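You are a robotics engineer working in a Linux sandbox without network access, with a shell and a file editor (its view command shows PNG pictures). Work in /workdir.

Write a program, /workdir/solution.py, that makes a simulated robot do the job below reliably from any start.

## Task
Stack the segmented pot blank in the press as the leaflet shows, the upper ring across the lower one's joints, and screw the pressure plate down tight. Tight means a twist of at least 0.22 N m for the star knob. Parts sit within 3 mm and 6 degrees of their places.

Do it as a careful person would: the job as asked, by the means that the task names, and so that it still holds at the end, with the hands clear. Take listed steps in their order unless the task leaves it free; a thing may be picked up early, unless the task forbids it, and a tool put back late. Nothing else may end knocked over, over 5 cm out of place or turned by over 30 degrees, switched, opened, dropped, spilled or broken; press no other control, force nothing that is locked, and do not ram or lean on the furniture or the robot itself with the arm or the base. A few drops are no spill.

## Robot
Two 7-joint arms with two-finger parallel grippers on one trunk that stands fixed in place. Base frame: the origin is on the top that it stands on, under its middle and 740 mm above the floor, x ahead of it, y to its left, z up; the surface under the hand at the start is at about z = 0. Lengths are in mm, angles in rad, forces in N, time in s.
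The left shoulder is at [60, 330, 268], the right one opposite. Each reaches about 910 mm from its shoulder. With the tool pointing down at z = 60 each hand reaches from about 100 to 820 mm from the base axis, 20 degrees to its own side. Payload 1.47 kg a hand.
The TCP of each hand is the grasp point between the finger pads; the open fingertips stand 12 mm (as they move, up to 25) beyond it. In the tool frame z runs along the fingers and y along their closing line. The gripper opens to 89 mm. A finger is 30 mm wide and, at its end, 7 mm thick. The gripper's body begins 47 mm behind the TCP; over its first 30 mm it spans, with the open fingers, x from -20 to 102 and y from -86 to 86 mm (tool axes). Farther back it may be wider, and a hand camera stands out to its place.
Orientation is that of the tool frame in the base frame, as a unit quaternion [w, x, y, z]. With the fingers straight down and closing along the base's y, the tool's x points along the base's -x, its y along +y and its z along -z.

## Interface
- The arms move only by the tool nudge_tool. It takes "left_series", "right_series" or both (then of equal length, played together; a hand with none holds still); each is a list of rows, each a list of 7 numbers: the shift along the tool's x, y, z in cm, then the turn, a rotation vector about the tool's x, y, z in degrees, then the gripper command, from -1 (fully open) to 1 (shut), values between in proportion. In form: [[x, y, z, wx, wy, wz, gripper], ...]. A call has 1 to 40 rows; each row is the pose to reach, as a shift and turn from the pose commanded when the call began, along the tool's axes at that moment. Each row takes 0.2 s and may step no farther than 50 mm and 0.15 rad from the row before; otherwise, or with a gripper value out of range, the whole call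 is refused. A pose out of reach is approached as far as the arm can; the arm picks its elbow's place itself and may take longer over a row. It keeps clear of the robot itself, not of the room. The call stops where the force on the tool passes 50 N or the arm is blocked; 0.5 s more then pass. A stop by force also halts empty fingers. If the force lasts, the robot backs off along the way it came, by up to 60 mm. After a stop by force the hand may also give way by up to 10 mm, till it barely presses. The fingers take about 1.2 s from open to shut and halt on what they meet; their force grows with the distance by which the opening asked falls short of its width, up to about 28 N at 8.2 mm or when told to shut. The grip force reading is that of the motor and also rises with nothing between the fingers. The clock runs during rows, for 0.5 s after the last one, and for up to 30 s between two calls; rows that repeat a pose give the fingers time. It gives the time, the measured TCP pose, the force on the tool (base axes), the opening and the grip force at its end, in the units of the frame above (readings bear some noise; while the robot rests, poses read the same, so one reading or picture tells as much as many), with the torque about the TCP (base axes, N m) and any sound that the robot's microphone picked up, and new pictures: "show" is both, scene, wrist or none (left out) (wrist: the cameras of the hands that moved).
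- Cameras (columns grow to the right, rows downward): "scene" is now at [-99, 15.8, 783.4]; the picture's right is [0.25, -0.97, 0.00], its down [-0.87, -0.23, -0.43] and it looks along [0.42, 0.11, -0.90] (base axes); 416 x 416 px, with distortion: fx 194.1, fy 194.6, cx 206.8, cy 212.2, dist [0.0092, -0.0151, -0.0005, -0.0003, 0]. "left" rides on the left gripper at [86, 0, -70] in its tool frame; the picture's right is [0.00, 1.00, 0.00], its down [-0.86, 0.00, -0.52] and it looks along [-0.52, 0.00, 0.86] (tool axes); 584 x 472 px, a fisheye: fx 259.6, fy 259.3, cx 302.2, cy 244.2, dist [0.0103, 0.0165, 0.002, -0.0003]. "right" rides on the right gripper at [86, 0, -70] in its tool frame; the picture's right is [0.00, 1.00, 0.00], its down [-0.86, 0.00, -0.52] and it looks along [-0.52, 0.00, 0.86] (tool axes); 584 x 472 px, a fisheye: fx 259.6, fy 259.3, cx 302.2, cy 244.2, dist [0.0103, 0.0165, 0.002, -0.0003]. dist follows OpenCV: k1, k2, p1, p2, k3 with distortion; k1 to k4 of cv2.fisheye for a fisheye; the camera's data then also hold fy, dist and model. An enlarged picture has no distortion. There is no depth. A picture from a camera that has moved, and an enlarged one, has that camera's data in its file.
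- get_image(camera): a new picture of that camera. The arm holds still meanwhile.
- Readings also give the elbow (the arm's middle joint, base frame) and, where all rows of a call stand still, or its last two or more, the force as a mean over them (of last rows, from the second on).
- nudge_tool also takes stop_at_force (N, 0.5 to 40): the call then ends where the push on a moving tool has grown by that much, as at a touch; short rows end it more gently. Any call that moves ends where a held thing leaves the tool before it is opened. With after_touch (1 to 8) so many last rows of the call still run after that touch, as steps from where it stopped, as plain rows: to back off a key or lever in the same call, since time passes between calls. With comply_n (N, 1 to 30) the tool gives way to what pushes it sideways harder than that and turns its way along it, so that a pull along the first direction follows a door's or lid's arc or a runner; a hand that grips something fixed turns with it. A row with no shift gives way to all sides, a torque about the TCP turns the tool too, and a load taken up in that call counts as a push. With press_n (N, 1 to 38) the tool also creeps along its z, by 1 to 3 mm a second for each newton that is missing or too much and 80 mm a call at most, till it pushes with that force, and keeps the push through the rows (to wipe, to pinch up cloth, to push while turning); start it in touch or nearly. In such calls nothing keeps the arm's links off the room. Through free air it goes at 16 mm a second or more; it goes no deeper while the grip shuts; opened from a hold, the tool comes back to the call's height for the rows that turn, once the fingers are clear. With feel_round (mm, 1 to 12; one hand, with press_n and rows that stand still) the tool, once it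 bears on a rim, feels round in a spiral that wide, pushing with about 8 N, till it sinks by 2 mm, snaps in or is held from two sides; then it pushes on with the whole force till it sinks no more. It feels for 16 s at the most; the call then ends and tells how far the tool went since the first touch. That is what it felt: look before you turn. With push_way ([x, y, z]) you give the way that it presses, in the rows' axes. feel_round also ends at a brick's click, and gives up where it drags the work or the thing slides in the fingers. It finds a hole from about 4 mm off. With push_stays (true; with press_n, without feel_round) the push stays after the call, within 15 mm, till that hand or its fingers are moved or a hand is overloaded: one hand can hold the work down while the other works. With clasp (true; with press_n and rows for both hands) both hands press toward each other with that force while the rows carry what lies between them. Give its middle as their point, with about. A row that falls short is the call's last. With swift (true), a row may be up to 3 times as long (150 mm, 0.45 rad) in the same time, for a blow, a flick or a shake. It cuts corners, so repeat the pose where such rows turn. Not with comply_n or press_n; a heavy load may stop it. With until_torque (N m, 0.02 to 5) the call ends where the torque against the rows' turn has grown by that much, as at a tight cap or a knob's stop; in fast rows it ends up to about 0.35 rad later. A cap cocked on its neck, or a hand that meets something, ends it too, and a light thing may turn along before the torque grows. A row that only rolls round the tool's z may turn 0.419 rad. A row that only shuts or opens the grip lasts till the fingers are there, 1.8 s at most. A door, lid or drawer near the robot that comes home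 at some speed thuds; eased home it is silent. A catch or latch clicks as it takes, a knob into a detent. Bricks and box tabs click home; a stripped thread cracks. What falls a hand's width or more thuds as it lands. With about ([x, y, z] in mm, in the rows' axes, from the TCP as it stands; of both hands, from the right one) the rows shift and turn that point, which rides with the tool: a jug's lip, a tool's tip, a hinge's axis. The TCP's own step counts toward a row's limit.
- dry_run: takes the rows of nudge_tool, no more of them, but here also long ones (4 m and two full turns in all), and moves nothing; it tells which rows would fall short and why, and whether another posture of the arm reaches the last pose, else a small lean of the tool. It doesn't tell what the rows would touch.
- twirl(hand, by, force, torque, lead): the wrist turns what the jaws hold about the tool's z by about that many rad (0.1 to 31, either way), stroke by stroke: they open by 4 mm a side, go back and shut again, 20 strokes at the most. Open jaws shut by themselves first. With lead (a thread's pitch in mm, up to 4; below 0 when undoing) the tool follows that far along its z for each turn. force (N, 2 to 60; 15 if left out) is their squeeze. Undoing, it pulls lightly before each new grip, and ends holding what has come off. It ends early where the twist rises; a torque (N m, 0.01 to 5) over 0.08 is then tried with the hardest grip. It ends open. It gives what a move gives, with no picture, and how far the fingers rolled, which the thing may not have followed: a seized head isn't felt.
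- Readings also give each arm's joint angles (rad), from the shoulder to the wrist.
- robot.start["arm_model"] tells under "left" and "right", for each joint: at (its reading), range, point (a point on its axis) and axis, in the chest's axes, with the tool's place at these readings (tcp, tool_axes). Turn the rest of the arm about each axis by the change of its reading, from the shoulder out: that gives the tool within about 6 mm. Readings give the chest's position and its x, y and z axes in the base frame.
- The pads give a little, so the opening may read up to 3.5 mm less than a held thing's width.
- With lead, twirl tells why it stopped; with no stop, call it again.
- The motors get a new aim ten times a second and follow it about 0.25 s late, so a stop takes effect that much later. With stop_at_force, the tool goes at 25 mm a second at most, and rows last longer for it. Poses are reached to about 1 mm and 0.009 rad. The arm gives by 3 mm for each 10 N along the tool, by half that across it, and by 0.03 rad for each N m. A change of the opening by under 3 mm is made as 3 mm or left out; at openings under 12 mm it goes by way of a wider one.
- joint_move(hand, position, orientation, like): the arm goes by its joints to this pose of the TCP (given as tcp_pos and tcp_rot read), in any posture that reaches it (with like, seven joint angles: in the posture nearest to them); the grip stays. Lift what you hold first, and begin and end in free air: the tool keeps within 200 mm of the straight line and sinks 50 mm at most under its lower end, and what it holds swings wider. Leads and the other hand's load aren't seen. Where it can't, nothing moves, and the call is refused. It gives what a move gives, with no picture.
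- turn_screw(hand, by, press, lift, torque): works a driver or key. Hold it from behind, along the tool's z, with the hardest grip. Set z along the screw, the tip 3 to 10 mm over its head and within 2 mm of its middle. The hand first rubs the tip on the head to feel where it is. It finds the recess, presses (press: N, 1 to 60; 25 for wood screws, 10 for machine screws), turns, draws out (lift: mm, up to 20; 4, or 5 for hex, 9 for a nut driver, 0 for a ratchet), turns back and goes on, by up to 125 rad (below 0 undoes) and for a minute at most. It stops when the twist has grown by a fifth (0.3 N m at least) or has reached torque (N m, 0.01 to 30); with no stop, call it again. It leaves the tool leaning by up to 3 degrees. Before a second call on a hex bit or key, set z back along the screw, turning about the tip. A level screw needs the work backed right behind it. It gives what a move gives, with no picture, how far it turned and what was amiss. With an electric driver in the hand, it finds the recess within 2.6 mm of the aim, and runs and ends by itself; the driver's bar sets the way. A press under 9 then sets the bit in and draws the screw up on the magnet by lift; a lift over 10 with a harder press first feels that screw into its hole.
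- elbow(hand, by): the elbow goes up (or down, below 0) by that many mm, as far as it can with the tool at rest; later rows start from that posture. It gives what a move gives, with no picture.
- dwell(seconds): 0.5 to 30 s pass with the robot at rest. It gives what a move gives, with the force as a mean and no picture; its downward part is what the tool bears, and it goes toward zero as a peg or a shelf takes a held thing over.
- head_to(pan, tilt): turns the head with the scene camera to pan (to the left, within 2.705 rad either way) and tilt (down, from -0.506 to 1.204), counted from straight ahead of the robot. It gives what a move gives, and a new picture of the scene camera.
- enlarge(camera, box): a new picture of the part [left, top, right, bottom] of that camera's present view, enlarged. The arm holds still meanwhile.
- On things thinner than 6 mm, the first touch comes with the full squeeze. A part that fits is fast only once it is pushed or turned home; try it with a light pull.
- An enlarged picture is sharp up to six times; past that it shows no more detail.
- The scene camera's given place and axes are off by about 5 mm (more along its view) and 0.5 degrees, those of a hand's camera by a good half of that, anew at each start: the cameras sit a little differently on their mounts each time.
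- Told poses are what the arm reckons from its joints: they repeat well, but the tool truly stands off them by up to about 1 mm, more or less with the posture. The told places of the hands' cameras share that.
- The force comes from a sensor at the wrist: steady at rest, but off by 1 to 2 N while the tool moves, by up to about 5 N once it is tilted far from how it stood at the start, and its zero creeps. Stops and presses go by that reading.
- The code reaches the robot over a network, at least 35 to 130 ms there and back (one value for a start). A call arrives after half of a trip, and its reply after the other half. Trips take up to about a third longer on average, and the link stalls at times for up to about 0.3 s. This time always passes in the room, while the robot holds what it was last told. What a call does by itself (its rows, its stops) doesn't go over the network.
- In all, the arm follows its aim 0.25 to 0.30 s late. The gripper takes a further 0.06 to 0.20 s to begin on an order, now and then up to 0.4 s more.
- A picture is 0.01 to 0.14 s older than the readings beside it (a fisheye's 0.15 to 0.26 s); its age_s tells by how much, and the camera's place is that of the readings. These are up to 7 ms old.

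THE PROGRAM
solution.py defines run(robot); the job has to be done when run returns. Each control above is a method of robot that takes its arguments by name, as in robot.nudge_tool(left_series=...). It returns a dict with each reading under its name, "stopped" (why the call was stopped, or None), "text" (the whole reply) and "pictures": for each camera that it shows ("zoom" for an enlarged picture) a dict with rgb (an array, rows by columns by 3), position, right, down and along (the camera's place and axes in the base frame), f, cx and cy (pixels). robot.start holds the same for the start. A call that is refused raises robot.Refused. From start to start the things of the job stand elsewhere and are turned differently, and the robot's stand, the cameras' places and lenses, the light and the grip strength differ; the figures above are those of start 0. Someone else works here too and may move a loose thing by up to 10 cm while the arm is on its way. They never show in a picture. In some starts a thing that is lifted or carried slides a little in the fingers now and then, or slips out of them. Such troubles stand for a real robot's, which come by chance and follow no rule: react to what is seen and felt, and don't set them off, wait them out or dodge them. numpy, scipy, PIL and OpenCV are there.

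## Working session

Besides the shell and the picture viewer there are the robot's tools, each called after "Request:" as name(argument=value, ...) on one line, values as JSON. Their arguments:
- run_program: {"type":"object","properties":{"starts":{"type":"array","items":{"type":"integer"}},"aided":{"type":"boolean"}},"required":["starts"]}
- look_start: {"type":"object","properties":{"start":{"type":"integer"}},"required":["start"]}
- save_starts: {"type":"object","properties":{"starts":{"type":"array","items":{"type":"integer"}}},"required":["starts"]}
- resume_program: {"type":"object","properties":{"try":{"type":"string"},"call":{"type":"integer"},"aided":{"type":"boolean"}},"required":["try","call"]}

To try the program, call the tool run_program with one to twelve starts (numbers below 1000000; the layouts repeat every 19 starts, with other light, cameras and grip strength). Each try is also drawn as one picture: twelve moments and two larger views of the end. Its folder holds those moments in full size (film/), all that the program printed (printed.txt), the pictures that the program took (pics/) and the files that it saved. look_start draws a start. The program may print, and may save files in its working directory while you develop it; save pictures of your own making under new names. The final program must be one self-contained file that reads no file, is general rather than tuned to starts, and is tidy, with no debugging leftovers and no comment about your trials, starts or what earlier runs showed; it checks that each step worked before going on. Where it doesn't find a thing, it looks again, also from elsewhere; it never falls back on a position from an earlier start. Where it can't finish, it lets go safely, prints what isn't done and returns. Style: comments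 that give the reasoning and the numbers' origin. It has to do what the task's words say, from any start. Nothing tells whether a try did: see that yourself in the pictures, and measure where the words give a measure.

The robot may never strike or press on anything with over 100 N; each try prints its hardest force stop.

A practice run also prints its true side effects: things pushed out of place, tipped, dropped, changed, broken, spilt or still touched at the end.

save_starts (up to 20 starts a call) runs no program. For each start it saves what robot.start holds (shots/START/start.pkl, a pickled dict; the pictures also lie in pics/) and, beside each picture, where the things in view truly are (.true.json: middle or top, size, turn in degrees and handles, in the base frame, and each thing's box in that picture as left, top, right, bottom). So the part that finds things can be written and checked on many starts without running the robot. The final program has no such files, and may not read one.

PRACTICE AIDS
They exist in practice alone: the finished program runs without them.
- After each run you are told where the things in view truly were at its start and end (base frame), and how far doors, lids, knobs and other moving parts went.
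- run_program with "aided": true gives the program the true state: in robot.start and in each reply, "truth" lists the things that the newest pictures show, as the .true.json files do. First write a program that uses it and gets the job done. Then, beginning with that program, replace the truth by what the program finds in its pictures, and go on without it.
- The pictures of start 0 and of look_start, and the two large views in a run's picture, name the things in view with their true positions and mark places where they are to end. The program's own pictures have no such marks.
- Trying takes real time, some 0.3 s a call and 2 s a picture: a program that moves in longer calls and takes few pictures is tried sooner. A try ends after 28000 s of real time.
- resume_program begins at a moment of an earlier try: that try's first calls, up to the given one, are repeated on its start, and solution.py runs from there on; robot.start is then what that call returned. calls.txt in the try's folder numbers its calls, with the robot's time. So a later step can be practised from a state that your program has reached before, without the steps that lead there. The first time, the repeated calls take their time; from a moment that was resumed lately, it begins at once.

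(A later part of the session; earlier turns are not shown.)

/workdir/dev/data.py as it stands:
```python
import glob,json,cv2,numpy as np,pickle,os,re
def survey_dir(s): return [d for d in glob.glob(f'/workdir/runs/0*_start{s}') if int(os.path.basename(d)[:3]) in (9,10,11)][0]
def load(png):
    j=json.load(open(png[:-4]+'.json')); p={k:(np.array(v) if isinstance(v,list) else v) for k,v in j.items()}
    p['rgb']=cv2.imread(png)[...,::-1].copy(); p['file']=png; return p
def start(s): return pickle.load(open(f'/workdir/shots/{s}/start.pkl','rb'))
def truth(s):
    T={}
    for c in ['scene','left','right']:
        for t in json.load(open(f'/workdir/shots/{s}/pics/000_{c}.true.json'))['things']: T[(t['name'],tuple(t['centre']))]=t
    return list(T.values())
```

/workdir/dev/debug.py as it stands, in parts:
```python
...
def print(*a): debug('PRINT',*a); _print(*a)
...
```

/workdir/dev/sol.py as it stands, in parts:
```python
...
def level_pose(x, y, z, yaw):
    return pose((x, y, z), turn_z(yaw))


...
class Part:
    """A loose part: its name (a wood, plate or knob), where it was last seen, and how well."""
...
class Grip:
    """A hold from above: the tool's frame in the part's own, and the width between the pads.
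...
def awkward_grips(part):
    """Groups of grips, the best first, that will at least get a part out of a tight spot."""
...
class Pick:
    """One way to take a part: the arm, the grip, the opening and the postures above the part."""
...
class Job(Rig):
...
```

Request:
run_program(starts=[36,37,38,39,40,41,42,43,44,45,46,47])

```text
start 36: the program ran to its end; ended at 858 s after 482 calls; force stops 0; side effects: none; picture: runs/029_start36/film.png
truly, at the start (base frame, mm): walnut segment middle [386.0, 349.0, 11.0], turned -24.0 degrees; walnut segment middle [374.0, -109.0, 11.0], turned 53.0 degrees; maple segment middle [294.0, 556.0, 11.0], turned 142.0 degrees; maple segment middle [197.0, -142.0, 11.0], turned -131.0 degrees; padauk segment middle [146.0, 81.0, 11.0], turned 38.0 degrees; padauk segment middle [474.0, 19.0, 11.0], turned -115.0 degrees; walnut segment middle [558.0, -301.0, 11.0], turned -1.0 degrees; walnut segment middle [352.0, -26.0, 11.0], turned 13.0 degrees; maple segment middle [131.0, -14.0, 11.0], turned 64.0 degrees; maple segment middle [431.0, -194.0, 11.0], turned 15.0 degrees; padauk segment middle [258.0, 272.0, 11.0], turned -107.0 degrees; padauk segment middle [394.0, 467.0, 11.0], turned -25.0 degrees; pressure plate middle [216.0, -336.0, 16.0], turned 146.0 degrees; star knob middle [324.0, 269.0, 12.0], turned 5.0 degrees; leaflet middle [627.0, 99.0, 133.0], turned -92.0 degrees
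truly, at the end (base frame, mm): walnut segment middle [300.0, 91.0, 29.0], turned -90.0 degrees; walnut segment middle [400.0, 90.0, 29.0], turned 90.0 degrees; maple segment middle [350.0, 140.0, 51.0], turned 180.0 degrees; maple segment middle [324.0, 47.0, 29.0], turned -30.0 degrees; padauk segment middle [374.0, 47.0, 29.0], turned 30.0 degrees; padauk segment middle [393.0, 64.0, 51.0], turned 60.0 degrees; walnut segment middle [394.0, 115.0, 51.0], turned 120.0 degrees; walnut segment middle [306.0, 64.0, 51.0], turned -60.0 degrees; maple segment middle [350.0, 39.0, 51.0], turned 0.0 degrees; maple segment middle [375.0, 134.0, 29.0], turned 150.0 degrees; padauk segment middle [306.0, 115.0, 51.0], turned -120.0 degrees; padauk segment middle [325.0, 133.0, 29.0], turned -150.0 degrees; pressure plate middle [350.0, 89.0, 78.0], turned 107.0 degrees; star knob middle [350.0, 90.0, 106.0], turned -51.0 degrees; cork guard middle [275.0, 735.0, 12.0], turned 90.0 degrees; cork guard middle [275.0, 790.0, 12.0], turned 90.0 degrees
At the second padauk segment of the lower ring: the fingers missed the padauk.
The blank is stacked and the knob is tight.

start 37: the program ran to its end; ended at 795 s after 435 calls; force stops 0; side effects: none; picture: runs/029_start37/film.png
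truly, at the start (base frame, mm): walnut segment middle [426.0, 363.0, 11.0], turned 49.0 degrees; walnut segment middle [312.0, -98.0, 11.0], turned -163.0 degrees; maple segment middle [356.0, 530.0, 11.0], turned -120.0 degrees; maple segment middle [108.0, -130.0, 11.0], turned 91.0 degrees; padauk segment middle [336.0, 4.0, 11.0], turned -132.0 degrees; padauk segment middle [256.0, 618.0, 11.0], turned -51.0 degrees; walnut segment middle [89.0, 119.0, 11.0], turned -51.0 degrees; walnut segment middle [473.0, -46.0, 11.0], turned 147.0 degrees; maple segment middle [190.0, 514.0, 11.0], turned 125.0 degrees; maple segment middle [570.0, -31.0, 11.0], turned 70.0 degrees; padauk segment middle [486.0, 562.0, 11.0], turned 12.0 degrees; padauk segment middle [176.0, 252.0, 11.0], turned -104.0 degrees; pressure plate middle [392.0, -274.0, 16.0], turned 152.0 degrees; star knob middle [342.0, 424.0, 12.0], turned 102.0 degrees; leaflet middle [602.0, 239.0, 133.0], turned -91.0 degrees
truly, at the end (base frame, mm): walnut segment middle [300.0, 190.0, 29.0], turned -90.0 degrees; walnut segment middle [400.0, 191.0, 29.0], turned 90.0 degrees; maple segment middle [374.0, 234.0, 29.0], turned 150.0 degrees; maple segment middle [324.0, 147.0, 29.0], turned -30.0 degrees; padauk segment middle [325.0, 234.0, 29.0], turned -150.0 degrees; padauk segment middle [307.0, 216.0, 51.0], turned -120.0 degrees; walnut segment middle [306.0, 166.0, 51.0], turned -60.0 degrees; walnut segment middle [395.0, 216.0, 51.0], turned 120.0 degrees; maple segment middle [349.0, 140.0, 51.0], turned 0.0 degrees; maple segment middle [351.0, 241.0, 51.0], turned 180.0 degrees; padauk segment middle [374.0, 146.0, 29.0], turned 30.0 degrees; padauk segment middle [395.0, 165.0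, 51.0], turned 60.0 degrees; pressure plate middle [350.0, 191.0, 78.0], turned 152.0 degrees; star knob middle [350.0, 190.0, 106.0], turned 166.0 degrees; cork guard middle [275.0, 835.0, 12.0], turned 90.0 degrees; steel spike middle [410.0, 840.0, 52.0], turned 90.0 degrees
The blank is stacked and the knob is tight.

start 38: the program ran to its end; ended at 850 s after 471 calls; force stops 0; side effects: none; picture: runs/029_start38/film.png
truly, at the start (base frame, mm): walnut segment middle [159.0, 233.0, 11.0], turned 84.0 degrees; walnut segment middle [456.0, -66.0, 11.0], turned 136.0 degrees; maple segment middle [190.0, 137.0, 11.0], turned -125.0 degrees; maple segment middle [236.0, -57.0, 11.0], turned -82.0 degrees; padauk segment middle [352.0, 35.0, 11.0], turned -105.0 degrees; padauk segment middle [115.0, 431.0, 11.0], turned 113.0 degrees; walnut segment middle [222.0, -144.0, 11.0], turned 136.0 degrees; walnut segment middle [104.0, 146.0, 11.0], turned 39.0 degrees; maple segment middle [217.0, 633.0, 11.0], turned -6.0 degrees; maple segment middle [423.0, 31.0, 11.0], turned -40.0 degrees; padauk segment middle [321.0, 406.0, 11.0], turned -30.0 degrees; padauk segment middle [368.0, 481.0, 11.0], turned -141.0 degrees; pressure plate middle [311.0, -281.0, 16.0], turned -23.0 degrees; star knob middle [408.0, 349.0, 12.0], turned 141.0 degrees; leaflet middle [631.0, 221.0, 133.0], turned -90.0 degrees
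truly, at the end (base frame, mm): walnut segment middle [306.0, 165.0, 51.0], turned -60.0 degrees; walnut segment middle [400.0, 190.0, 29.0], turned 90.0 degrees; maple segment middle [350.0, 139.0, 51.0], turned 0.0 degrees; maple segment middle [375.0, 233.0, 29.0], turned 150.0 degrees; padauk segment middle [305.0, 216.0, 51.0], turned -120.0 degrees; padauk segment middle [394.0, 163.0, 51.0], turned 60.0 degrees; walnut segment middle [300.0, 190.0, 29.0], turned -90.0 degrees; walnut segment middle [394.0, 216.0, 51.0], turned 120.0 degrees; maple segment middle [325.0, 146.0, 29.0], turned -30.0 degrees; maple segment middle [350.0, 241.0, 51.0], turned 180.0 degrees; padauk segment middle [375.0, 147.0, 29.0], turned 30.0 degrees; padauk segment middle [325.0, 233.0, 29.0], turned -150.0 degrees; pressure plate middle [350.0, 190.0, 78.0], turned -109.0 degrees; star knob middle [350.0, 190.0, 106.0], turned -12.0 degrees; cork guard middle [275.0, 835.0, 12.0], turned 90.0 degrees; steel spike middle [410.0, 840.0, 52.0], turned 90.0 degrees
At the second maple segment of the lower ring: the fingers missed the maple.
The blank is stacked and the knob is tight.

start 39: the program ran to its end; ended at 1053 s after 584 calls; force stops 0; side effects: none; picture: runs/029_start39/film.png
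truly, at the start (base frame, mm): walnut segment middle [467.0, 184.0, 11.0], turned 23.0 degrees; walnut segment middle [365.0, -112.0, 11.0], turned 70.0 degrees; maple segment middle [386.0, 495.0, 11.0], turned 80.0 degrees; maple segment middle [103.0, -137.0, 11.0], turned 112.0 degrees; padauk segment middle [442.0, -202.0, 11.0], turned 48.0 degrees; padauk segment middle [348.0, 382.0, 11.0], turned 55.0 degrees; walnut segment middle [291.0, -136.0, 11.0], turned -106.0 degrees; walnut segment middle [208.0, -90.0, 11.0], turned 37.0 degrees; maple segment middle [197.0, 251.0, 11.0], turned -16.0 degrees; maple segment middle [285.0, -249.0, 11.0], turned 141.0 degrees; padauk segment middle [350.0, 189.0, 11.0], turned -86.0 degrees; padauk segment middle [196.0, 26.0, 11.0], turned -147.0 degrees; pressure plate middle [410.0, -415.0, 16.0], turned 76.0 degrees; star knob middle [182.0, 350.0, 12.0], turned -66.0 degrees; leaflet middle [620.0, 52.0, 133.0], turned -90.0 degrees
truly, at the end (base frame, mm): walnut segment middle [395.0, 66.0, 51.0], turned 120.0 degrees; walnut segment middle [400.0, 40.0, 29.0], turned 90.0 degrees; maple segment middle [351.0, -11.0, 51.0], turned 0.0 degrees; maple segment middle [376.0, 83.0, 29.0], turned 150.0 degrees; padauk segment middle [325.0, 84.0, 29.0], turned -150.0 degrees; padauk segment middle [375.0, -4.0, 29.0], turned 29.0 degrees; walnut segment middle [300.0, 41.0, 29.0], turned -90.0 degrees; walnut segment middle [306.0, 15.0, 51.0], turned -60.0 degrees; maple segment middle [352.0, 91.0, 51.0], turned -180.0 degrees; maple segment middle [324.0, -3.0, 29.0], turned -30.0 degrees; padauk segment middle [306.0, 65.0, 51.0], turned -120.0 degrees; padauk segment middle [395.0, 16.0, 51.0],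 turned 60.0 degrees; pressure plate middle [350.0, 41.0, 78.0], turned 67.0 degrees; star knob middle [350.0, 40.0, 106.0], turned -92.0 degrees; steel spike middle [410.0, 690.0, 52.0], turned 90.0 degrees; drilled spike block middle [410.0, 750.0, 14.0], turned -90.0 degrees
At the second walnut segment of the upper ring: the walnut lies otherwise than it seemed to.
At the first maple segment of the upper ring: the maple slipped out of the fingers.
At the first maple segment of the upper ring: the fingers missed the maple.
At the first maple segment of the upper ring: the maple is not where it was.
At the second maple segment of the upper ring: the maple slipped out of the fingers.
At the star knob: what lies there is no knob, or does not lie level.
At the star knob: no knob is to be found.
The blank is stacked and the knob is tight.

start 40: the program ran to its end; ended at 942 s after 580 calls; force stops 0; side effects: none; picture: runs/029_start40/film.png
truly, at the start (base frame, mm): walnut segment middle [304.0, -84.0, 11.0], turned 117.0 degrees; walnut segment middle [563.0, -582.0, 11.0], turned -36.0 degrees; maple segment middle [213.0, -268.0, 11.0], turned 130.0 degrees; maple segment middle [115.0, -567.0, 11.0], turned -121.0 degrees; padauk segment middle [206.0, -730.0, 11.0], turned 95.0 degrees; padauk segment middle [202.0, 39.0, 11.0], turned 18.0 degrees; walnut segment middle [360.0, -604.0, 11.0], turned -68.0 degrees; walnut segment middle [195.0, -439.0, 11.0], turned 143.0 degrees; maple segment middle [64.0, -127.0, 11.0], turned -56.0 degrees; maple segment middle [477.0, -547.0, 11.0], turned 99.0 degrees; padauk segment middle [442.0, 80.0, 11.0], turned -8.0 degrees; padauk segment middle [194.0, -171.0, 11.0], turned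 -160.0 degrees; pressure plate middle [340.0, -725.0, 16.0], turned 90.0 degrees; star knob middle [361.0, 155.0, 12.0], turned 108.0 degrees; leaflet middle [578.0, -264.0, 133.0], turned -95.0 degrees
truly, at the end (base frame, mm): walnut segment middle [300.0, -310.0, 29.0], turned -90.0 degrees; walnut segment middle [394.0, -285.0, 51.0], turned 120.0 degrees; maple segment middle [350.0, -361.0, 51.0], turned 0.0 degrees; maple segment middle [325.0, -353.0, 29.0], turned -30.0 degrees; padauk segment middle [394.0, -335.0, 51.0], turned 60.0 degrees; padauk segment middle [376.0, -353.0, 29.0], turned 30.0 degrees; walnut segment middle [400.0, -310.0, 29.0], turned 90.0 degrees; walnut segment middle [307.0, -336.0, 51.0], turned -60.0 degrees; maple segment middle [376.0, -266.0, 29.0], turned 150.0 degrees; maple segment middle [351.0, -259.0, 51.0], turned -180.0 degrees; padauk segment middle [325.0, -266.0, 29.0], turned -150.0 degrees; padauk segment middle [307.0, -284.0, 51.0], turned 60.0 degrees; pressure plate middle [351.0, -310.0, 78.0], turned -86.0 degrees; star knob middle [350.0, -310.0, 106.0], turned 136.0 degrees; cork guard middle [275.0, 445.0, 12.0], turned 90.0 degrees
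At the first walnut segment of the lower ring: the fingers missed the walnut.
At the second walnut segment of the lower ring: the walnut slipped out of the fingers.
The second maple segment of the upper ring is out of place.
At the first padauk segment of the upper ring: the padauk slipped out of the fingers.
At the star knob: the knob slipped out of the fingers.
The blank is stacked and the knob is tight.

start 41: the program ran to its end; ended at 799 s after 450 calls; force stops 0; side effects: none; picture: runs/029_start41/film.png
truly, at the start (base frame, mm): walnut segment middle [146.0, 537.0, 11.0], turned -54.0 degrees; walnut segment middle [169.0, -235.0, 11.0], turned 35.0 degrees; maple segment middle [464.0, 286.0, 11.0], turned 75.0 degrees; maple segment middle [301.0, 16.0, 11.0], turned -48.0 degrees; padauk segment middle [127.0, 120.0, 11.0], turned -177.0 degrees; padauk segment middle [405.0, 618.0, 11.0], turned -155.0 degrees; walnut segment middle [191.0, -69.0, 11.0], turned -19.0 degrees; walnut segment middle [383.0, -24.0, 11.0], turned 45.0 degrees; maple segment middle [425.0, 404.0, 11.0], turned 78.0 degrees; maple segment middle [181.0, 55.0, 11.0], turned -144.0 degrees; padauk segment middle [181.0, 393.0, 11.0], turned 35.0 degrees; padauk segment middle [169.0, 267.0, 11.0], turned -168.0 degrees; pressure plate middle [418.0, -227.0, 16.0], turned -70.0 degrees; star knob middle [303.0, 456.0, 12.0], turned -53.0 degrees; leaflet middle [621.0, 212.0, 133.0], turned -92.0 degrees
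truly, at the end (base frame, mm): walnut segment middle [306.0, 165.0, 51.0], turned -60.0 degrees; walnut segment middle [395.0, 215.0, 51.0], turned 120.0 degrees; maple segment middle [350.0, 139.0, 51.0], turned 0.0 degrees; maple segment middle [324.0, 147.0, 29.0], turned -30.0 degrees; padauk segment middle [376.0, 147.0, 29.0], turned 30.0 degrees; padauk segment middle [325.0, 234.0, 29.0], turned -150.0 degrees; walnut segment middle [300.0, 191.0, 29.0], turned -90.0 degrees; walnut segment middle [400.0, 191.0, 29.0], turned 90.0 degrees; maple segment middle [351.0, 241.0, 51.0], turned -180.0 degrees; maple segment middle [375.0, 234.0, 29.0], turned 150.0 degrees; padauk segment middle [307.0, 216.0, 51.0], turned -120.0 degrees; padauk segment middle [395.0, 165.0, 51.0], turned 60.0 degrees; pressure plate middle [350.0, 191.0, 78.0], turned 51.0 degrees; star knob middle [350.0, 190.0, 106.0], turned 48.0 degrees; cork guard middle [275.0, 835.0, 12.0], turned 90.0 degrees; steel spike middle [410.0, 840.0, 52.0], turned 90.0 degrees
The blank is stacked and the knob is tight.

start 42: the program ran to its end; ended at 864 s after 679 calls; force stops 0; side effects: none; picture: runs/029_start42/film.png
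truly, at the start (base frame, mm): walnut segment middle [522.0, 453.0, 11.0], turned -128.0 degrees; walnut segment middle [200.0, -13.0, 11.0], turned 22.0 degrees; maple segment middle [121.0, 417.0, 11.0], turned 158.0 degrees; maple segment middle [174.0, -135.0, 11.0], turned 75.0 degrees; padauk segment middle [151.0, 87.0, 11.0], turned 21.0 degrees; padauk segment middle [367.0, 302.0, 11.0], turned -100.0 degrees; walnut segment middle [276.0, -217.0, 11.0], turned -16.0 degrees; walnut segment middle [449.0, -169.0, 11.0], turned -146.0 degrees; maple segment middle [280.0, 408.0, 11.0], turned 153.0 degrees; maple segment middle [388.0, -82.0, 11.0], turned -28.0 degrees; padauk segment middle [484.0, 201.0, 11.0], turned -80.0 degrees; padauk segment middle [200.0, 191.0, 11.0], turned 74.0 degrees; pressure plate middle [340.0, -369.0, 16.0], turned -72.0 degrees; star knob middle [400.0, 460.0, 12.0], turned -157.0 degrees; leaflet middle [625.0, 74.0, 133.0], turned -88.0 degrees
truly, at the end (base frame, mm): walnut segment middle [400.0, 90.0, 29.0], turned 90.0 degrees; walnut segment middle [306.0, 64.0, 51.0], turned -60.0 degrees; maple segment middle [121.0, 417.0, 11.0], turned 158.0 degrees; maple segment middle [375.0, 134.0, 29.0], turned 150.0 degrees; padauk segment middle [375.0, 47.0, 29.0], turned 30.0 degrees; padauk segment middle [365.0, 343.0, 12.0], turned -116.0 degrees; walnut segment middle [300.0, 90.0, 29.0], turned -90.0 degrees; walnut segment middle [395.0, 115.0, 51.0], turned 120.0 degrees; maple segment middle [350.0, 141.0, 51.0], turned -180.0 degrees; maple segment middle [325.0, 47.0, 29.0], turned -30.0 degrees; padauk segment middle [484.0, 201.0, 11.0], turned -80.0 degrees; padauk segment middle [325.0, 133.0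, 29.0], turned -150.0 degrees; pressure plate middle [340.0, -369.0, 16.0], turned -72.0 degrees; star knob middle [400.0, 460.0, 12.0], turned -157.0 degrees; cork guard middle [275.0, 735.0, 12.0], turned 90.0 degrees; drilled spike block middle [410.0, 800.0, 14.0], turned -90.0 degrees
At the first padauk segment of the lower ring: the padauk slipped out of the fingers.
At the second walnut segment of the upper ring: the walnut is not where it was.
At the second maple segment of the upper ring: the left arm may not go there (it found no way there; nothing moved).
At the second maple segment of the upper ring: the right arm may not go there (it found no way there; nothing moved).
At the second maple segment of the upper ring: the right arm may not go there (it found no way there; nothing moved).
At the second maple segment of the upper ring: the left arm may not go there (it found no way there; nothing moved).
At the second maple segment of the upper ring: the right arm may not go there (it found no way there; nothing moved).
At the second maple segment of the upper ring: the left arm may not go there (it found no way there; nothing moved).
At the second maple segment of the upper ring: the left arm may not go there (it found no way there; nothing moved).
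At the second maple segment of the upper ring: the left arm may not go there (it found no way there; nothing moved).
At the second maple segment of the upper ring: the left arm may not go there (it found no way there; nothing moved).
At the second maple segment of the upper ring: the left arm may not go there (it found no way there; nothing moved).
At the second maple segment of the upper ring: the left arm may not go there (it found no way there; nothing moved).
At the second maple segment of the upper ring: the left arm may not go there (it found no way there; nothing moved).
At the second maple segment of the upper ring: the right arm may not go there (it found no way there; nothing moved).
At the second maple segment of the upper ring: the left arm may not go there (it found no way there; nothing moved).
At the second maple segment of the upper ring: the left arm may not go there (it found no way there; nothing moved).
At the second maple segment of the upper ring: the right arm may not go there (it found no way there; nothing moved).
Giving up: the second maple segment of the upper ring has had its 16 tries.
Not done: second maple segment of the upper ring, first padauk segment of the upper ring, second padauk segment of the upper ring, pressure plate, star knob, screwing the knob tight.

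start 43: the program ran to its end; ended at 688 s after 594 calls; force stops 0; side effects: none; picture: runs/029_start43/film.png
truly, at the start (base frame, mm): walnut segment middle [200.0, 358.0, 11.0], turned 149.0 degrees; walnut segment middle [129.0, -160.0, 11.0], turned 132.0 degrees; maple segment middle [273.0, 533.0, 11.0], turned -142.0 degrees; maple segment middle [193.0, -75.0, 11.0], turned 165.0 degrees; padauk segment middle [293.0, -38.0, 11.0], turned -71.0 degrees; padauk segment middle [444.0, 386.0, 11.0], turned -139.0 degrees; walnut segment middle [395.0, -87.0, 11.0], turned 82.0 degrees; walnut segment middle [458.0, 19.0, 11.0], turned -42.0 degrees; maple segment middle [437.0, 630.0, 11.0], turned 92.0 degrees; maple segment middle [200.0, 198.0, 11.0], turned 81.0 degrees; padauk segment middle [425.0, 498.0, 11.0], turned -167.0 degrees; padauk segment middle [280.0, 466.0, 11.0], turned 177.0 degrees; pressure plate middle [382.0, -220.0, 16.0], turned 94.0 degrees; star knob middle [340.0, 384.0, 12.0], turned 82.0 degrees; leaflet middle [624.0, 190.0, 133.0], turned -90.0 degrees
truly, at the end (base frame, mm): walnut segment middle [300.0, 190.0, 29.0], turned -90.0 degrees; walnut segment middle [125.0, -257.0, 11.0], turned 140.0 degrees; maple segment middle [325.0, 147.0, 29.0], turned -30.0 degrees; padauk segment middle [325.0, 234.0, 29.0], turned -150.0 degrees; padauk segment middle [444.0, 386.0, 11.0], turned -139.0 degrees; walnut segment middle [400.0, 191.0, 29.0], turned 90.0 degrees; walnut segment middle [394.0, 216.0, 51.0], turned 120.0 degrees; maple segment middle [437.0, 630.0, 11.0], turned 92.0 degrees; maple segment middle [375.0, 234.0, 29.0], turned 150.0 degrees; padauk segment middle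 [375.0, 147.0, 29.0], turned 30.0 degrees; padauk segment middle [280.0, 466.0, 11.0], turned 177.0 degrees; pressure plate middle [382.0, -220.0, 16.0], turned 94.0 degrees; star knob middle [340.0, 384.0, 12.0], turned 82.0 degrees; drilled spike block middle [410.0, 900.0, 14.0], turned -90.0 degrees
At the first walnut segment of the lower ring: the fingers missed the walnut.
At the second walnut segment of the lower ring: the walnut is not where it was.
At the second walnut segment of the upper ring: the left arm may not go there (it found no way there; nothing moved).
At the second walnut segment of the upper ring: the left arm may not go there (it found no way there; nothing moved).
At the second walnut segment of the upper ring: the right arm may not go there (it found no way there; nothing moved).
At the second walnut segment of the upper ring: the left arm may not go there (it found no way there; nothing moved).
At the second walnut segment of the upper ring: the left arm finds no clear way.
At the second walnut segment of the upper ring: the left arm may not go there (it found no way there; nothing moved).
At the second walnut segment of the upper ring: the right arm may not go there (it found no way there; nothing moved).
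At the second walnut segment of the upper ring: the right arm may not go there (it found no way there; nothing moved).
At the second walnut segment of the upper ring: the right arm may not go there (it found no way there; nothing moved).
At the second walnut segment of the upper ring: the right arm may not go there (it found no way there; nothing moved).
At the second walnut segment of the upper ring: the left arm may not go there (it found no way there; nothing moved).
At the second walnut segment of the upper ring: the right arm may not go there (it found no way there; nothing moved).
At the second walnut segment of the upper ring: the right arm may not go there (it found no way there; nothing moved).
At the second walnut segment of the upper ring: the right arm may not go there (it found no way there; nothing moved).
At the second walnut segment of the upper ring: the right arm may not go there (it found no way there; nothing moved).
At the second walnut segment of the upper ring: the right arm may not go there (it found no way there; nothing moved).
Giving up: the second walnut segment of the upper ring has had its 16 tries.
Not done: second walnut segment of the upper ring, first maple segment of the upper ring, second maple segment of the upper ring, first padauk segment of the upper ring, second padauk segment of the upper ring, pressure plate, star knob, screwing the knob tight.

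start 44: the program ran to its end; ended at 909 s after 511 calls; force stops 0; side effects: none; picture: runs/029_start44/film.png
truly, at the start (base frame, mm): walnut segment middle [466.0, -77.0, 11.0], turned 83.0 degrees; walnut segment middle [155.0, -96.0, 11.0], turned 59.0 degrees; maple segment middle [376.0, 178.0, 11.0], turned -6.0 degrees; maple segment middle [422.0, -222.0, 11.0], turned -6.0 degrees; padauk segment middle [365.0, -313.0, 11.0], turned 155.0 degrees; padauk segment middle [366.0, -130.0, 11.0], turned -45.0 degrees; walnut segment middle [195.0, -14.0, 11.0], turned -154.0 degrees; walnut segment middle [65.0, -162.0, 11.0], turned 90.0 degrees; maple segment middle [281.0, 430.0, 11.0], turned -21.0 degrees; maple segment middle [289.0, -214.0, 11.0], turned -119.0 degrees; padauk segment middle [149.0, 69.0, 11.0], turned -21.0 degrees; padauk segment middle [557.0, 271.0, 11.0], turned -95.0 degrees; pressure plate middle [271.0, -455.0, 16.0], turned -121.0 degrees; star knob middle [301.0, 242.0, 12.0], turned 12.0 degrees; leaflet middle [628.0, -34.0, 133.0], turned -91.0 degrees
truly, at the end (base frame, mm): walnut segment middle [395.0, 15.0, 51.0], turned 120.0 degrees; walnut segment middle [400.0, -10.0, 29.0], turned 90.0 degrees; maple segment middle [325.0, -53.0, 29.0], turned -30.0 degrees; maple segment middle [376.0, 33.0, 29.0], turned 150.0 degrees; padauk segment middle [375.0, -54.0, 29.0], turned 30.0 degrees; padauk segment middle [307.0, 16.0, 51.0], turned -120.0 degrees; walnut segment middle [300.0, -10.0, 29.0], turned -90.0 degrees; walnut segment middle [307.0, -36.0, 51.0], turned -61.0 degrees; maple segment middle [350.0, 41.0, 51.0], turned 180.0 degrees; maple segment middle [351.0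, -61.0, 51.0], turned 0.0 degrees; padauk segment middle [325.0, 33.0, 29.0], turned -150.0 degrees; padauk segment middle [395.0, -36.0, 51.0], turned 60.0 degrees; pressure plate middle [351.0, -10.0, 78.0], turned -73.0 degrees; star knob middle [350.0, -10.0, 106.0], turned -123.0 degrees; steel spike middle [410.0, 720.0, 52.0], turned 90.0 degrees; steel spike middle [410.0, 680.0, 52.0], turned 90.0 degrees
At the second maple segment of the upper ring: the maple has shifted too far in the fingers.
The blank is stacked and the knob is tight.

start 45: the program ran to its end; ended at 847 s after 473 calls; force stops 0; side effects: none; picture: runs/029_start45/film.png
truly, at the start (base frame, mm): walnut segment middle [308.0, 428.0, 11.0], turned 87.0 degrees; walnut segment middle [441.0, -5.0, 11.0], turned -53.0 degrees; maple segment middle [487.0, 562.0, 11.0], turned 35.0 degrees; maple segment middle [302.0, 20.0, 11.0], turned 45.0 degrees; padauk segment middle [471.0, 232.0, 11.0], turned 133.0 degrees; padauk segment middle [196.0, 81.0, 11.0], turned 56.0 degrees; walnut segment middle [305.0, -70.0, 11.0], turned 119.0 degrees; walnut segment middle [72.0, 85.0, 11.0], turned 56.0 degrees; maple segment middle [300.0, 586.0, 11.0], turned 66.0 degrees; maple segment middle [340.0, -272.0, 11.0], turned 92.0 degrees; padauk segment middle [149.0, 173.0, 11.0], turned 122.0 degrees; padauk segment middle [373.0, 378.0, 11.0], turned 84.0 degrees; pressure plate middle [539.0, -146.0, 16.0], turned 71.0 degrees; star knob middle [512.0, 444.0, 12.0], turned -29.0 degrees; leaflet middle [617.0, 173.0, 133.0], turned -90.0 degrees
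truly, at the end (base frame, mm): walnut segment middle [307.0, 165.0, 51.0], turned -60.0 degrees; walnut segment middle [300.0, 191.0, 29.0], turned -90.0 degrees; maple segment middle [325.0, 147.0, 29.0], turned -30.0 degrees; maple segment middle [351.0, 241.0, 51.0], turned -180.0 degrees; padauk segment middle [394.0, 165.0, 51.0], turned 60.0 degrees; padauk segment middle [306.0, 215.0, 51.0], turned -120.0 degrees; walnut segment middle [400.0, 190.0, 29.0], turned 90.0 degrees; walnut segment middle [394.0, 215.0, 51.0], turned 119.0 degrees; maple segment middle [376.0, 234.0, 29.0], turned 150.0 degrees; maple segment middle [351.0, 140.0, 51.0], turned 0.0 degrees; padauk segment middle [375.0, 146.0, 29.0], turned 30.0 degrees; padauk segment middle [325.0, 234.0, 29.0], turned -150.0 degrees; pressure plate middle [350.0, 190.0, 78.0], turned -48.0 degrees; star knob middle [350.0, 190.0, 106.0], turned 103.0 degrees; cork guard middle [275.0, 835.0, 12.0], turned 90.0 degrees; steel spike middle [410.0, 840.0, 52.0], turned 90.0 degrees
At the first padauk segment of the lower ring: the padauk lies otherwise than it seemed to.
At the second padauk segment of the upper ring: the padauk lies otherwise than it seemed to.
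The blank is stacked and the knob is tight.

start 46: the program ran to its end; ended at 776 s after 431 calls; force stops 0; side effects: none; picture: runs/029_start46/film.png
truly, at the start (base frame, mm): walnut segment middle [478.0, 433.0, 11.0], turned -73.0 degrees; walnut segment middle [519.0, -169.0, 11.0], turned 126.0 degrees; maple segment middle [208.0, 172.0, 11.0], turned -145.0 degrees; maple segment middle [190.0, -19.0, 11.0], turned -136.0 degrees; padauk segment middle [347.0, -79.0, 11.0], turned 81.0 degrees; padauk segment middle [393.0, 435.0, 11.0], turned 25.0 degrees; walnut segment middle [206.0, -181.0, 11.0], turned -149.0 degrees; walnut segment middle [420.0, -270.0, 11.0], turned -25.0 degrees; maple segment middle [292.0, 284.0, 11.0], turned 54.0 degrees; maple segment middle [436.0, -103.0, 11.0], turned -76.0 degrees; padauk segment middle [180.0, 295.0, 11.0], turned -75.0 degrees; padauk segment middle [433.0, 253.0, 11.0], turned 18.0 degrees; pressure plate middle [279.0, -344.0, 16.0], turned -151.0 degrees; star knob middle [279.0, 446.0, 12.0], turned -25.0 degrees; leaflet middle [613.0, 161.0, 133.0], turned -92.0 degrees
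truly, at the end (base frame, mm): walnut segment middle [300.0, 91.0, 29.0], turned -90.0 degrees; walnut segment middle [306.0, 66.0, 51.0], turned -60.0 degrees; maple segment middle [351.0, 39.0, 51.0], turned 0.0 degrees; maple segment middle [351.0, 142.0, 51.0], turned -180.0 degrees; padauk segment middle [375.0, 47.0, 29.0], turned 30.0 degrees; padauk segment middle [326.0, 133.0, 29.0], turned -150.0 degrees; walnut segment middle [394.0, 115.0, 51.0], turned 120.0 degrees; walnut segment middle [400.0, 90.0, 29.0], turned 90.0 degrees; maple segment middle [324.0, 48.0, 29.0], turned -30.0 degrees; maple segment middle [375.0, 134.0, 29.0], turned 150.0 degrees; padauk segment middle [394.0, 65.0, 51.0], turned 60.0 degrees; padauk segment middle [306.0, 116.0, 51.0], turned -120.0 degrees; pressure plate middle [351.0, 90.0, 78.0], turned 110.0 degrees; star knob middle [350.0, 90.0, 106.0], turned 93.0 degrees; cork guard middle [275.0, 735.0, 12.0], turned 90.0 degrees; cork guard middle [275.0, 790.0, 12.0], turned 90.0 degrees
The blank is stacked and the knob is tight.

start 47: the program ran to its end; ended at 860 s after 492 calls; force stops 0; side effects: none; picture: runs/029_start47/film.png
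truly, at the start (base frame, mm): walnut segment middle [476.0, 344.0, 11.0], turned 102.0 degrees; walnut segment middle [252.0, -25.0, 11.0], turned -5.0 degrees; maple segment middle [185.0, 304.0, 11.0], turned 126.0 degrees; maple segment middle [468.0, -214.0, 11.0], turned 62.0 degrees; padauk segment middle [305.0, 321.0, 11.0], turned 49.0 degrees; padauk segment middle [224.0, 406.0, 11.0], turned -15.0 degrees; walnut segment middle [139.0, 207.0, 11.0], turned 140.0 degrees; walnut segment middle [548.0, 2.0, 11.0], turned -175.0 degrees; maple segment middle [313.0, 474.0, 11.0], turned -20.0 degrees; maple segment middle [137.0, 40.0, 11.0], turned 92.0 degrees; padauk segment middle [303.0, 661.0, 11.0], turned 106.0 degrees; padauk segment middle [392.0, 390.0, 11.0], turned 89.0 degrees; pressure plate middle [266.0, -287.0, 16.0], turned 176.0 degrees; star knob middle [129.0, 575.0, 12.0], turned -93.0 degrees; leaflet middle [614.0, 278.0, 133.0], turned -88.0 degrees
truly, at the end (base frame, mm): walnut segment middle [394.0, 215.0, 51.0], turned 120.0 degrees; walnut segment middle [400.0, 190.0, 29.0], turned 90.0 degrees; maple segment middle [350.0, 140.0, 51.0], turned 0.0 degrees; maple segment middle [324.0, 147.0, 29.0], turned -30.0 degrees; padauk segment middle [325.0, 233.0, 29.0], turned -150.0 degrees; padauk segment middle [394.0, 164.0, 51.0], turned 60.0 degrees; walnut segment middle [300.0, 191.0, 29.0], turned -90.0 degrees; walnut segment middle [306.0, 166.0, 51.0], turned -60.0 degrees; maple segment middle [350.0, 241.0, 51.0], turned -180.0 degrees; maple segment middle [375.0, 233.0, 29.0], turned 149.0 degrees; padauk segment middle [307.0, 216.0, 51.0], turned -120.0 degrees; padauk segment middle [375.0, 146.0,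 29.0], turned 30.0 degrees; pressure plate middle [351.0, 190.0, 78.0], turned -89.0 degrees; star knob middle [350.0, 190.0, 106.0], turned 47.0 degrees; cork guard middle [275.0, 835.0, 12.0], turned 90.0 degrees; steel spike middle [410.0, 840.0, 52.0], turned 90.0 degrees
At the second padauk segment of the upper ring: the padauk slipped out of the fingers.
At the star knob: the knob slipped out of the fingers.
The blank is stacked and the knob is tight.
```

```bash
cd /workdir; cat dev/t_plan.py; grep -h 'REFUSED\|PRINT\|pick maple' runs/028_start4/debug.txt | cut -c1-220 | head -40
```

```text
import sys,time; sys.path.insert(0,'/workdir/dev')
from t_detect import *
class Rb: pass
class R0:
    def __init__(s,n):
        s.robot=Rb(); s.robot.start=start(n); s.arms={}
        for h in HANDS: s.arms[h]=Arm(s,h)
        s.press=pickle.load(open('/workdir/dev/presses.pkl','rb'))[n]; T=truth(n)
        L=[t for t in T if t['name']=='leaflet'][0]
        s.leaf=level_pose(L['centre'][0]-96.5,L['centre'][1],0,np.radians(L['yaw']+90))
        s.loose=[Part(short(t['name']),level_pose(*t['centre'][:2],0,np.radians(t['yaw']))) for t in T if short(t['name']) in COLOURS]
    def solids(s,without=None,rod=True): return [LEAFLET.moved(s.leaf)]+PRESS.at(s.press)[:1+rod]+[x for p in s.loose if p is not without for x in p.solids()]
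if __name__=='__main__':
  for n in range(19):
    r=R0(n); t0=time.time(); rep=[]
    for p in r.loose:
        res=[]
        for lean in (LEAN,0,-LEAN):
            P=[Pick(r,a,p,grip_frame(p,sd,lean),(sd,lean)) for a in r.arms.values() for sd in grip_sides(p)]
            res.append(min([q.cost for q in P if q.postures],default=99))
        if (res[0] if p.shape is SEGMENT else res[1])>4: rep.append(f"{p.name[:3]}{p.middle[:2].round().astype(int).tolist()}:{np.round(res).astype(int).tolist()}")
    seg=Part('maple',np.eye(4)); w={}
    for h,a in r.arms.items():
        w[h]=[[min([c for c,_ in a.postures_for([f@grip_frame(seg,sd,LEAN) for f in way_in(pl,r.press)],24,r.solids(rod=False),False)],default=99) for sd in (0,np.pi)] for pl in LOWER_RING]
    print(n,r.press[:2,3],' '.join(rep),'| slots worst',{h[0]:(np.max(np.min(v,1)).round(1).item(),np.max(v).round(1).item()) for h,v in w.items()},'%.0fs'%(time.time()-t0),flush=True)
135 pick maple left <0 0.28 0.00 8.00> 41.00 0.07 (387.4 -81.0 0.0 | -0.0 0.0 -27.9) 3.07
167 pick maple left <3.14 0.28 0.00 8.00> 41.00 0.10 (173.5 -134.7 0.0 | 0.0 0.0 75.5) 3.31
373 pick maple left <0 -0.28 0.00 8.00> 41.00 0.64 (279.6 407.9 0.0 | -0.0 0.0 153.6) 3.40
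391 PRINT At the first maple segment of the upper ring: the maple has shifted too far in the fingers.
428 pick maple left <3.14 0.00 0.00 8.00> 41.00 0.00 (328.5 -109.8 0.0 | 0.0 -0.0 0.5) 3.25
459 REFUSED it found no way there; nothing moved left <0.14 -0.35 -0.26 2.69 1.94 -0.09 -2.03> <-0.26 -0.54 -0.48 2.92 2.78 -0.74 -2.35> [127.0 432.8 91.5] gaps 127.60 31.80 31.80
460 REFUSED it found no way there; nothing moved left <-0.01 -0.46 -0.39 2.83 2.28 -0.42 -2.10> <-0.26 -0.54 -0.48 2.92 2.78 -0.74 -2.35> [127.0 432.8 91.5] gaps 93.33 31.80 31.80
461 REFUSED it found no way there; nothing moved left <-0.08 -0.52 -0.48 2.89 2.49 -0.60 -2.16> <-0.26 -0.54 -0.48 2.92 2.78 -0.74 -2.35> [127.0 432.8 91.5] gaps 64.89 31.80 31.80
461 REFUSED it found no way there; nothing moved left <-0.08 -0.52 -0.48 2.89 2.49 -0.60 -2.16> <-0.27 -0.68 -0.42 2.85 2.82 -0.96 -2.35> [127.0 432.8 141.5] gaps 64.89 31.38 31.38
473 pick maple left <-1.57 0.00 18.00 8.00> 88.00 7.12 (120.7 417.9 0.0 | -0.0 0.0 158.6) 2.53
473 PRINT At the second maple segment of the upper ring: the left arm may not go down to the maple.
495 REFUSED it found no way there; nothing moved right <0.43 0.92 0.79 0.67 0.21 1.40 1.58> <1.16 1.28 0.51 0.57 0.04 1.28 1.67> [146.2 407.9 95.5] gaps 181.02 3.48 3.48
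496 REFUSED it found no way there; nothing moved right <0.78 1.10 0.69 0.62 0.09 1.33 1.63> <1.16 1.28 0.51 0.57 0.04 1.28 1.67> [146.2 407.9 95.5] gaps 122.11 3.48 3.48
498 REFUSED it found no way there; nothing moved right <1.18 1.20 0.44 0.62 -0.13 0.96 1.89> <1.16 1.28 0.51 0.57 0.04 1.28 1.67> [146.2 407.9 95.5] gaps 3.48 2.07 3.44
498 REFUSED it found no way there; nothing moved right <1.18 1.20 0.44 0.62 -0.13 0.96 1.89> <1.31 1.25 -0.02 0.53 0.56 1.33 1.54> [146.2 407.9 95.5] gaps 3.48 3.44 3.44
499 REFUSED it found no way there; nothing moved right <1.25 1.24 0.21 0.56 0.22 1.15 1.72> <1.31 1.25 -0.02 0.53 0.56 1.33 1.54> [146.2 407.9 95.5] gaps 8.45 3.44 3.44
499 REFUSED it found no way there; nothing moved right <1.25 1.24 0.21 0.56 0.22 1.15 1.72> <1.24 1.26 0.01 0.71 1.36 1.25 1.04> [110.4 457.8 145.4] gaps 8.45 8.45 20.65
499 REFUSED it found no way there; nothing moved right <1.25 1.24 0.21 0.56 0.22 1.15 1.72> <1.24 1.25 0.11 0.63 0.79 1.20 1.38> [123.2 437.0 109.1] gaps 8.45 8.45 15.53
499 REFUSED it found no way there; nothing moved right <1.25 1.24 0.21 0.56 0.22 1.15 1.72> <1.25 1.24 0.16 0.60 0.50 1.18 1.55> [147.4 432.6 102.1] gaps 8.45 8.45 10.59
499 REFUSED it found no way there; nothing moved right <1.25 1.24 0.21 0.56 0.22 1.15 1.72> <1.06 1.37 0.98 0.55 -0.45 1.31 1.79> [146.2 407.9 95.5] gaps 8.45 2.81 3.44
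501 REFUSED it found no way there; nothing moved right <1.16 1.30 0.57 0.55 -0.09 1.23 1.75> <1.06 1.37 0.98 0.55 -0.45 1.31 1.79> [146.2 407.9 95.5] gaps 5.03 3.04 3.44
501 REFUSED it found no way there; nothing moved right <1.16 1.30 0.57 0.55 -0.09 1.23 1.75> <1.11 1.34 0.78 0.55 -0.27 1.27 1.77> [145.1 411.1 87.3] gaps 5.03 3.44 3.44
503 REFUSED it found no way there; nothing moved right <1.00 1.38 0.56 0.45 0.40 1.55 2.54> <1.06 1.37 0.98 0.55 -0.45 1.31 1.79> [146.2 407.9 95.5] gaps 33.85 3.44 3.44
503 REFUSED it found no way there; nothing moved right <1.00 1.38 0.56 0.45 0.40 1.55 2.54> <1.03 1.38 0.77 0.50 -0.02 1.43 2.17> [159.6 380.0 96.5] gaps 33.85 26.79 26.79
504 REFUSED it found no way there; nothing moved right <1.04 1.38 0.59 0.45 0.26 1.51 2.34> <1.03 1.38 0.77 0.50 -0.02 1.43 2.17> [159.6 380.0 96.5] gaps 32.23 26.79 26.79
504 PRINT At the second maple segment of the upper ring: the right arm may not go there (it found no way there; nothing moved).
522 pick maple left <0 -0.79 -15 8.00> 35.00 8.57 (120.0 417.1 0.0 | 0.0 0.0 158.8) 3.81
548 pick maple left <0 0.00 0.00 8.00> 41.00 0.00 (300.5 490.4 0.0 | -0.0 0.0 158.7) 3.39
700 PRINT At the pressure plate: the plate slipped out of the fingers.
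761 PRINT At the pressure plate: the fingers met something at the plate.
772 PRINT At the pressure plate: the fingers met something at the plate.
792 PRINT At the pressure plate: what lies there is no plate, or does not lie level.
866 PRINT At the pressure plate: the plate slipped out of the fingers.
885 PRINT At the pressure plate: the plate slipped out of the fingers.
1137 PRINT The blank is stacked and the knob is tight.
```

```bash
cd /workdir && cat dev/t_detect.py | head -30; cat > dev/t_base.py <<'E'
import sys,time; sys.path.insert(0,'/workdir/dev')
from t_detect import *
class Rb: pass
def job_of(n):
    r=Rb(); r.start=start(n); r.Refused=KeyError
    j=Job(r); j.press=pickle.load(open('/workdir/dev/presses.pkl','rb'))[n]; T=truth(n)
    L=[t for t in T if t['name']=='leaflet'][0]
    j.leaflet=level_pose(L['centre'][0]-96.5,L['centre'][1],0,np.radians(L['yaw']+90)); j.wall=760
    j.span=j.press[1,3]+np.array([-750.,750.])
    for a in j.arms.values(): a.press=j.press
    return j
def best(j,part,grips,k=1):
    P=[Pick(j,a,part,g) for g in grips for a in j.arms.values()]
    P=sorted([p for p in P if p.postures],key=lambda p:p.cost+p.grip.weakness)
    return ' '.join('%s%.1f(%d,%d,%d)'%(p.arm.hand[0],p.cost,np.degrees(p.tag[1]),np.degrees(p.tag[2]),p.tag[3]) for p in P[:k]) or '-'
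if __name__=='__main__':
  j=job_of(4)
  for x,y,yaw in ((121,417,158),(125,-257,140),(115,431,113),(18,-221,-109),(134,-225,64)):
    part=Part('maple',level_pose(x,y,0,np.radians(yaw))); j.loose=[part]; print(x,y,yaw)
    t0=time.time()
    for g in awkward_grips(part): print('   awkward',len(g),best(j,part,g,4))
    for lean in (16,-16,30,-30,45,-45):
        print('   ends',lean,best(j,part,[Grip(part,side,np.radians(lean),-np.sin(side)*out) for side in (np.pi/2,-np.pi/2) for out in (6,12,18)],3))
    for lean in (0,30,-30,45,-45,60,-60):
        print('   press',lean,best(j,part,[Grip(part,side,np.radians(lean),0.,0.) for side in np.arange(8)*np.pi/4],3))
    print(time.time()-t0)
E
timeout 550 python dev/t_base.py
```

```text
import sys,time; sys.path.insert(0,'/workdir/dev')
from data import *
from sol import *
import sol; sol.debug=lambda *a:None
np.set_printoptions(precision=2,suppress=True,linewidth=170)
def mkview(p,opening=88.8,mount=np.eye(4)):
    v=View(p,mount,[]); v.hand=hand_solids(v.told@inverse(CAMERA_IN_TOOL),opening); return v
def short(n): return {'pressure plate':'plate','star knob':'knob'}.get(n,n.split()[0])
if __name__=='__main__':
  PR={}
  for s in range(19):
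    T=truth(s); t0=time.time()
    V=[mkview(load(f)) for f in sorted(glob.glob(survey_dir(s)+'/pics/0*_[lr]*.png'))]
    press=find_press(V); t1=time.time()
    if press is None: print(s,'NO PRESS'); continue
    PR[s]=press
    leaf=find_leaflet(V,press); L=[t for t in T if t['name']=='leaflet'][0]; t2=time.time()
    print(s,'press',press[:2,3],round(np.degrees(azimuth(press[:3,0])),1),'leaf',None if leaf is None else (leaf[:2,3]-np.array(L['centre'][:2])+[96.5,0],round(np.degrees(azimuth(leaf[:3,0]))-L['yaw']-90)),end=' ')
    seen={}; false=[]
    P=level_pose(*(np.round((press[:2,3]-[0,40])/50)*50+[0,40]),0,0); PR[s]=P
    for h in 'lr':
        W=[v for v in V if v.lens['file'].split('_')[-1][0]==h]
        for v in W: v.mount=np.eye(4)
        fit_edges(W,PRESS,P,(1e-3,)*6,(8,5,3),mount_spreads=(3,3,3,.005,.005,.005))
    for k,v in enumerate(V):
        for p in find_parts(v,PRESS.at(press)+[LEAFLET.moved(leaf)]):
            i=int(np.argmin([norm(p.middle[:2]-t['centre'][:2]) for t in T])); t=T[i]
            e=norm(p.middle[:2]-t['centre'][:2]); da=np.degrees(wrap(azimuth(p.frame[:3,0])-np.radians(t['yaw']),p.shape.period))
            if e>15 or short(t['name'])!=p.name: false.append((k,p.name,p.middle[:2].round().tolist(),round(p.doubt,1))); continue
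            seen.setdefault(i,[]).append((p.doubt,e,da,p.flat))
121 417 158
   awkward 40 l6.8(-90,0,18) r6.7(180,29,15) l8.3(0,-45,-15) l8.6(0,-29,-15)
   awkward 340 r5.5(180,29,24) r5.9(180,29,21) r6.2(180,29,18) r5.4(180,29,24)
   ends 16 l3.7(-90,16,12) l4.4(-90,16,6) l4.3(-90,16,18)
   ends -16 -
   ends 30 l1.3(-90,29,18) l1.6(-90,29,12) l2.1(-90,29,6)
   ends -30 l5.4(90,-29,-18) l7.2(90,-29,-12) l9.0(90,-29,-6)
   ends 45 -
   ends -45 l2.4(90,-45,-6) l2.3(90,-45,-12) l2.3(90,-45,-18)
   press 0 l11.8(270,0,0) l12.4(225,0,0)
   press 30 l3.9(270,29,0) l4.6(225,29,0) l6.1(315,29,0)
   press -30 l7.3(135,-29,0) l9.0(45,-29,0) l9.4(90,-29,0)
   press 45 l1.5(270,45,0) l2.4(225,45,0) l3.1(315,45,0)
   press -45 l2.6(90,-45,0) l3.7(135,-45,0) l4.0(45,-45,0)
   press 60 -
   press -60 l1.9(90,-59,0) l2.5(45,-59,0) l3.7(135,-59,0)
18.087931156158447
125 -257 140
   awkward 40 l5.8(-90,0,18) l8.8(-90,0,6) r9.5(-90,0,18) l10.5(180,-45,-15)
   awkward 340 l9.7(0,-29,-21) l9.7(180,29,21) l9.7(180,-29,-24) l9.7(0,29,24)
   ends 16 l0.3(-90,16,12) l0.2(-90,16,18) l1.6(-90,16,6)
   ends -16 -
   ends 30 l0.5(-90,29,12) l0.7(-90,29,6) l0.5(-90,29,18)
   ends -30 l6.4(90,-29,-18) l7.9(90,-29,-12) r8.0(90,-29,-18)
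   ends 45 -
   ends -45 l1.8(90,-45,-12) l1.7(90,-45,-18) l2.3(90,-45,-6)
   press 0 -
   press 30 l4.4(270,29,0) l5.8(225,29,0) l5.9(315,29,0)
   press -30 l7.8(135,-29,0) l8.3(45,-29,0) r10.5(45,-29,0)
   press 45 r2.9(270,45,0) l3.7(270,45,0) r4.7(225,45,0)
   press -45 l3.6(90,-45,0) r4.0(90,-45,0) l4.8(135,-45,0)
   press 60 -
   press -60 l2.8(90,-59,0) r3.3(90,-59,0) l4.3(45,-59,0)
16.586101293563843
115 431 113
   awkward 40 l2.5(180,-45,-15) l3.8(0,29,15) l3.6(0,45,15) l4.0(180,-29,-15)
   awkward 340 l1.6(0,29,24) l1.9(0,29,21) l1.9(180,-29,-24) l2.4(180,-29,-21)
   ends 16 l6.9(-90,16,18) l8.7(-90,16,12) l10.1(-90,16,6)
   ends -16 l12.5(90,-16,-18) l13.1(90,-16,-12) l13.9(90,-16,-6)
   ends 30 l2.4(-90,29,18) l3.9(-90,29,12) l5.3(-90,29,6)
   ends -30 l3.5(90,-29,-18) l4.9(90,-29,-12) l6.3(90,-29,-6)
   ends 45 -
   ends -45 l2.6(90,-45,-18) l4.1(90,-45,-12) l5.4(90,-45,-6)
   press 0 l9.0(315,0,0) l10.0(0,0,0) l11.2(270,0,0)
   press 30 l1.4(315,29,0) l2.8(270,29,0) l4.0(0,29,0)
   press -30 l5.6(180,-29,0) l6.3(90,-29,0) l6.7(135,-29,0)
   press 45 l0.1(315,45,0) l0.6(270,45,0) l1.0(0,45,0)
   press -45 l1.2(135,-45,0) l1.6(180,-45,0) l1.9(90,-45,0)
   press 60 -
   press -60 l1.2(90,-59,0) l1.4(180,-59,0) l1.4(135,-59,0)
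18.620387077331543
18 -221 -109
   awkward 40 l1.4(180,29,15) r1.6(180,29,15) l2.0(0,-29,-15) l2.5(180,16,15)
   awkward 340 r1.0(180,29,24) l1.6(180,0,24) l1.4(180,29,15) r1.2(180,29,21)
   ends 16 l5.9(-90,16,18) l6.6(-90,16,12) l7.4(-90,16,6)
   ends -16 l5.9(90,-16,-18) l6.6(90,-16,-12) l7.4(90,-16,-6)
   ends 30 l5.6(-90,29,18) l6.1(-90,29,12) r6.5(-90,29,18)
   ends -30 l5.6(90,-29,-18) l6.1(90,-29,-12) r6.4(90,-29,-18)
   ends 45 -
   ends -45 r5.2(90,-45,-18) r5.7(90,-45,-12) l5.8(90,-45,-18)
   press 0 l5.1(225,0,0) l6.4(270,0,0) l6.8(180,0,0)
   press 30 l2.3(180,29,0) l2.6(270,29,0) r3.3(180,29,0)
   press -30 l4.2(90,-29,0) l4.8(0,-29,0) r5.7(90,-29,0)
   press 45 r0.5(270,45,0) r1.7(180,45,0) l2.8(270,45,0)
   press -45 r1.6(0,-45,0) r2.0(90,-45,0) l2.0(90,-45,0)
   press 60 -
   press -60 r1.2(90,-59,0) l1.7(90,-59,0) l2.6(315,-59,0)
17.816062211990356
134 -225 64
   awkward 40 l0.0(0,0,15) l0.2(0,16,0) l0.2(0,16,15) r0.0(0,29,15)
   awkward 340 l0.0(0,0,12) l0.0(0,0,15) l0.2(0,14,0) l0.2(0,0,9)
   ends 16 l9.1(-90,16,18) r11.2(-90,16,18)
   ends -16 l9.1(90,-16,-18) r11.2(90,-16,-18)
   ends 30 l6.1(-90,29,18) l7.1(-90,29,12) l8.3(-90,29,6)
   ends -30 l6.1(90,-29,-18) l7.1(90,-29,-12) l8.3(90,-29,-6)
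   ends 45 -
   ends -45 l6.2(90,-45,-18) l6.8(90,-45,-12) l7.4(90,-45,-6)
   press 0 l2.2(0,0,0) l2.9(315,0,0) l4.2(45,0,0)
   press 30 l0.4(315,29,0) l0.5(45,29,0) r0.6(0,29,0)
   press -30 l0.5(225,-29,0) l1.2(135,-29,0) l2.3(180,-29,0)
   press 45 r0.1(0,45,0) r0.2(315,45,0) l0.4(270,45,0)
   press -45 l0.3(90,-45,0) l0.6(135,-45,0) l1.0(180,-45,0)
   press 60 -
   press -60 l0.7(135,-59,0) r1.1(90,-59,0) l1.1(180,-59,0)
18.857643365859985
```

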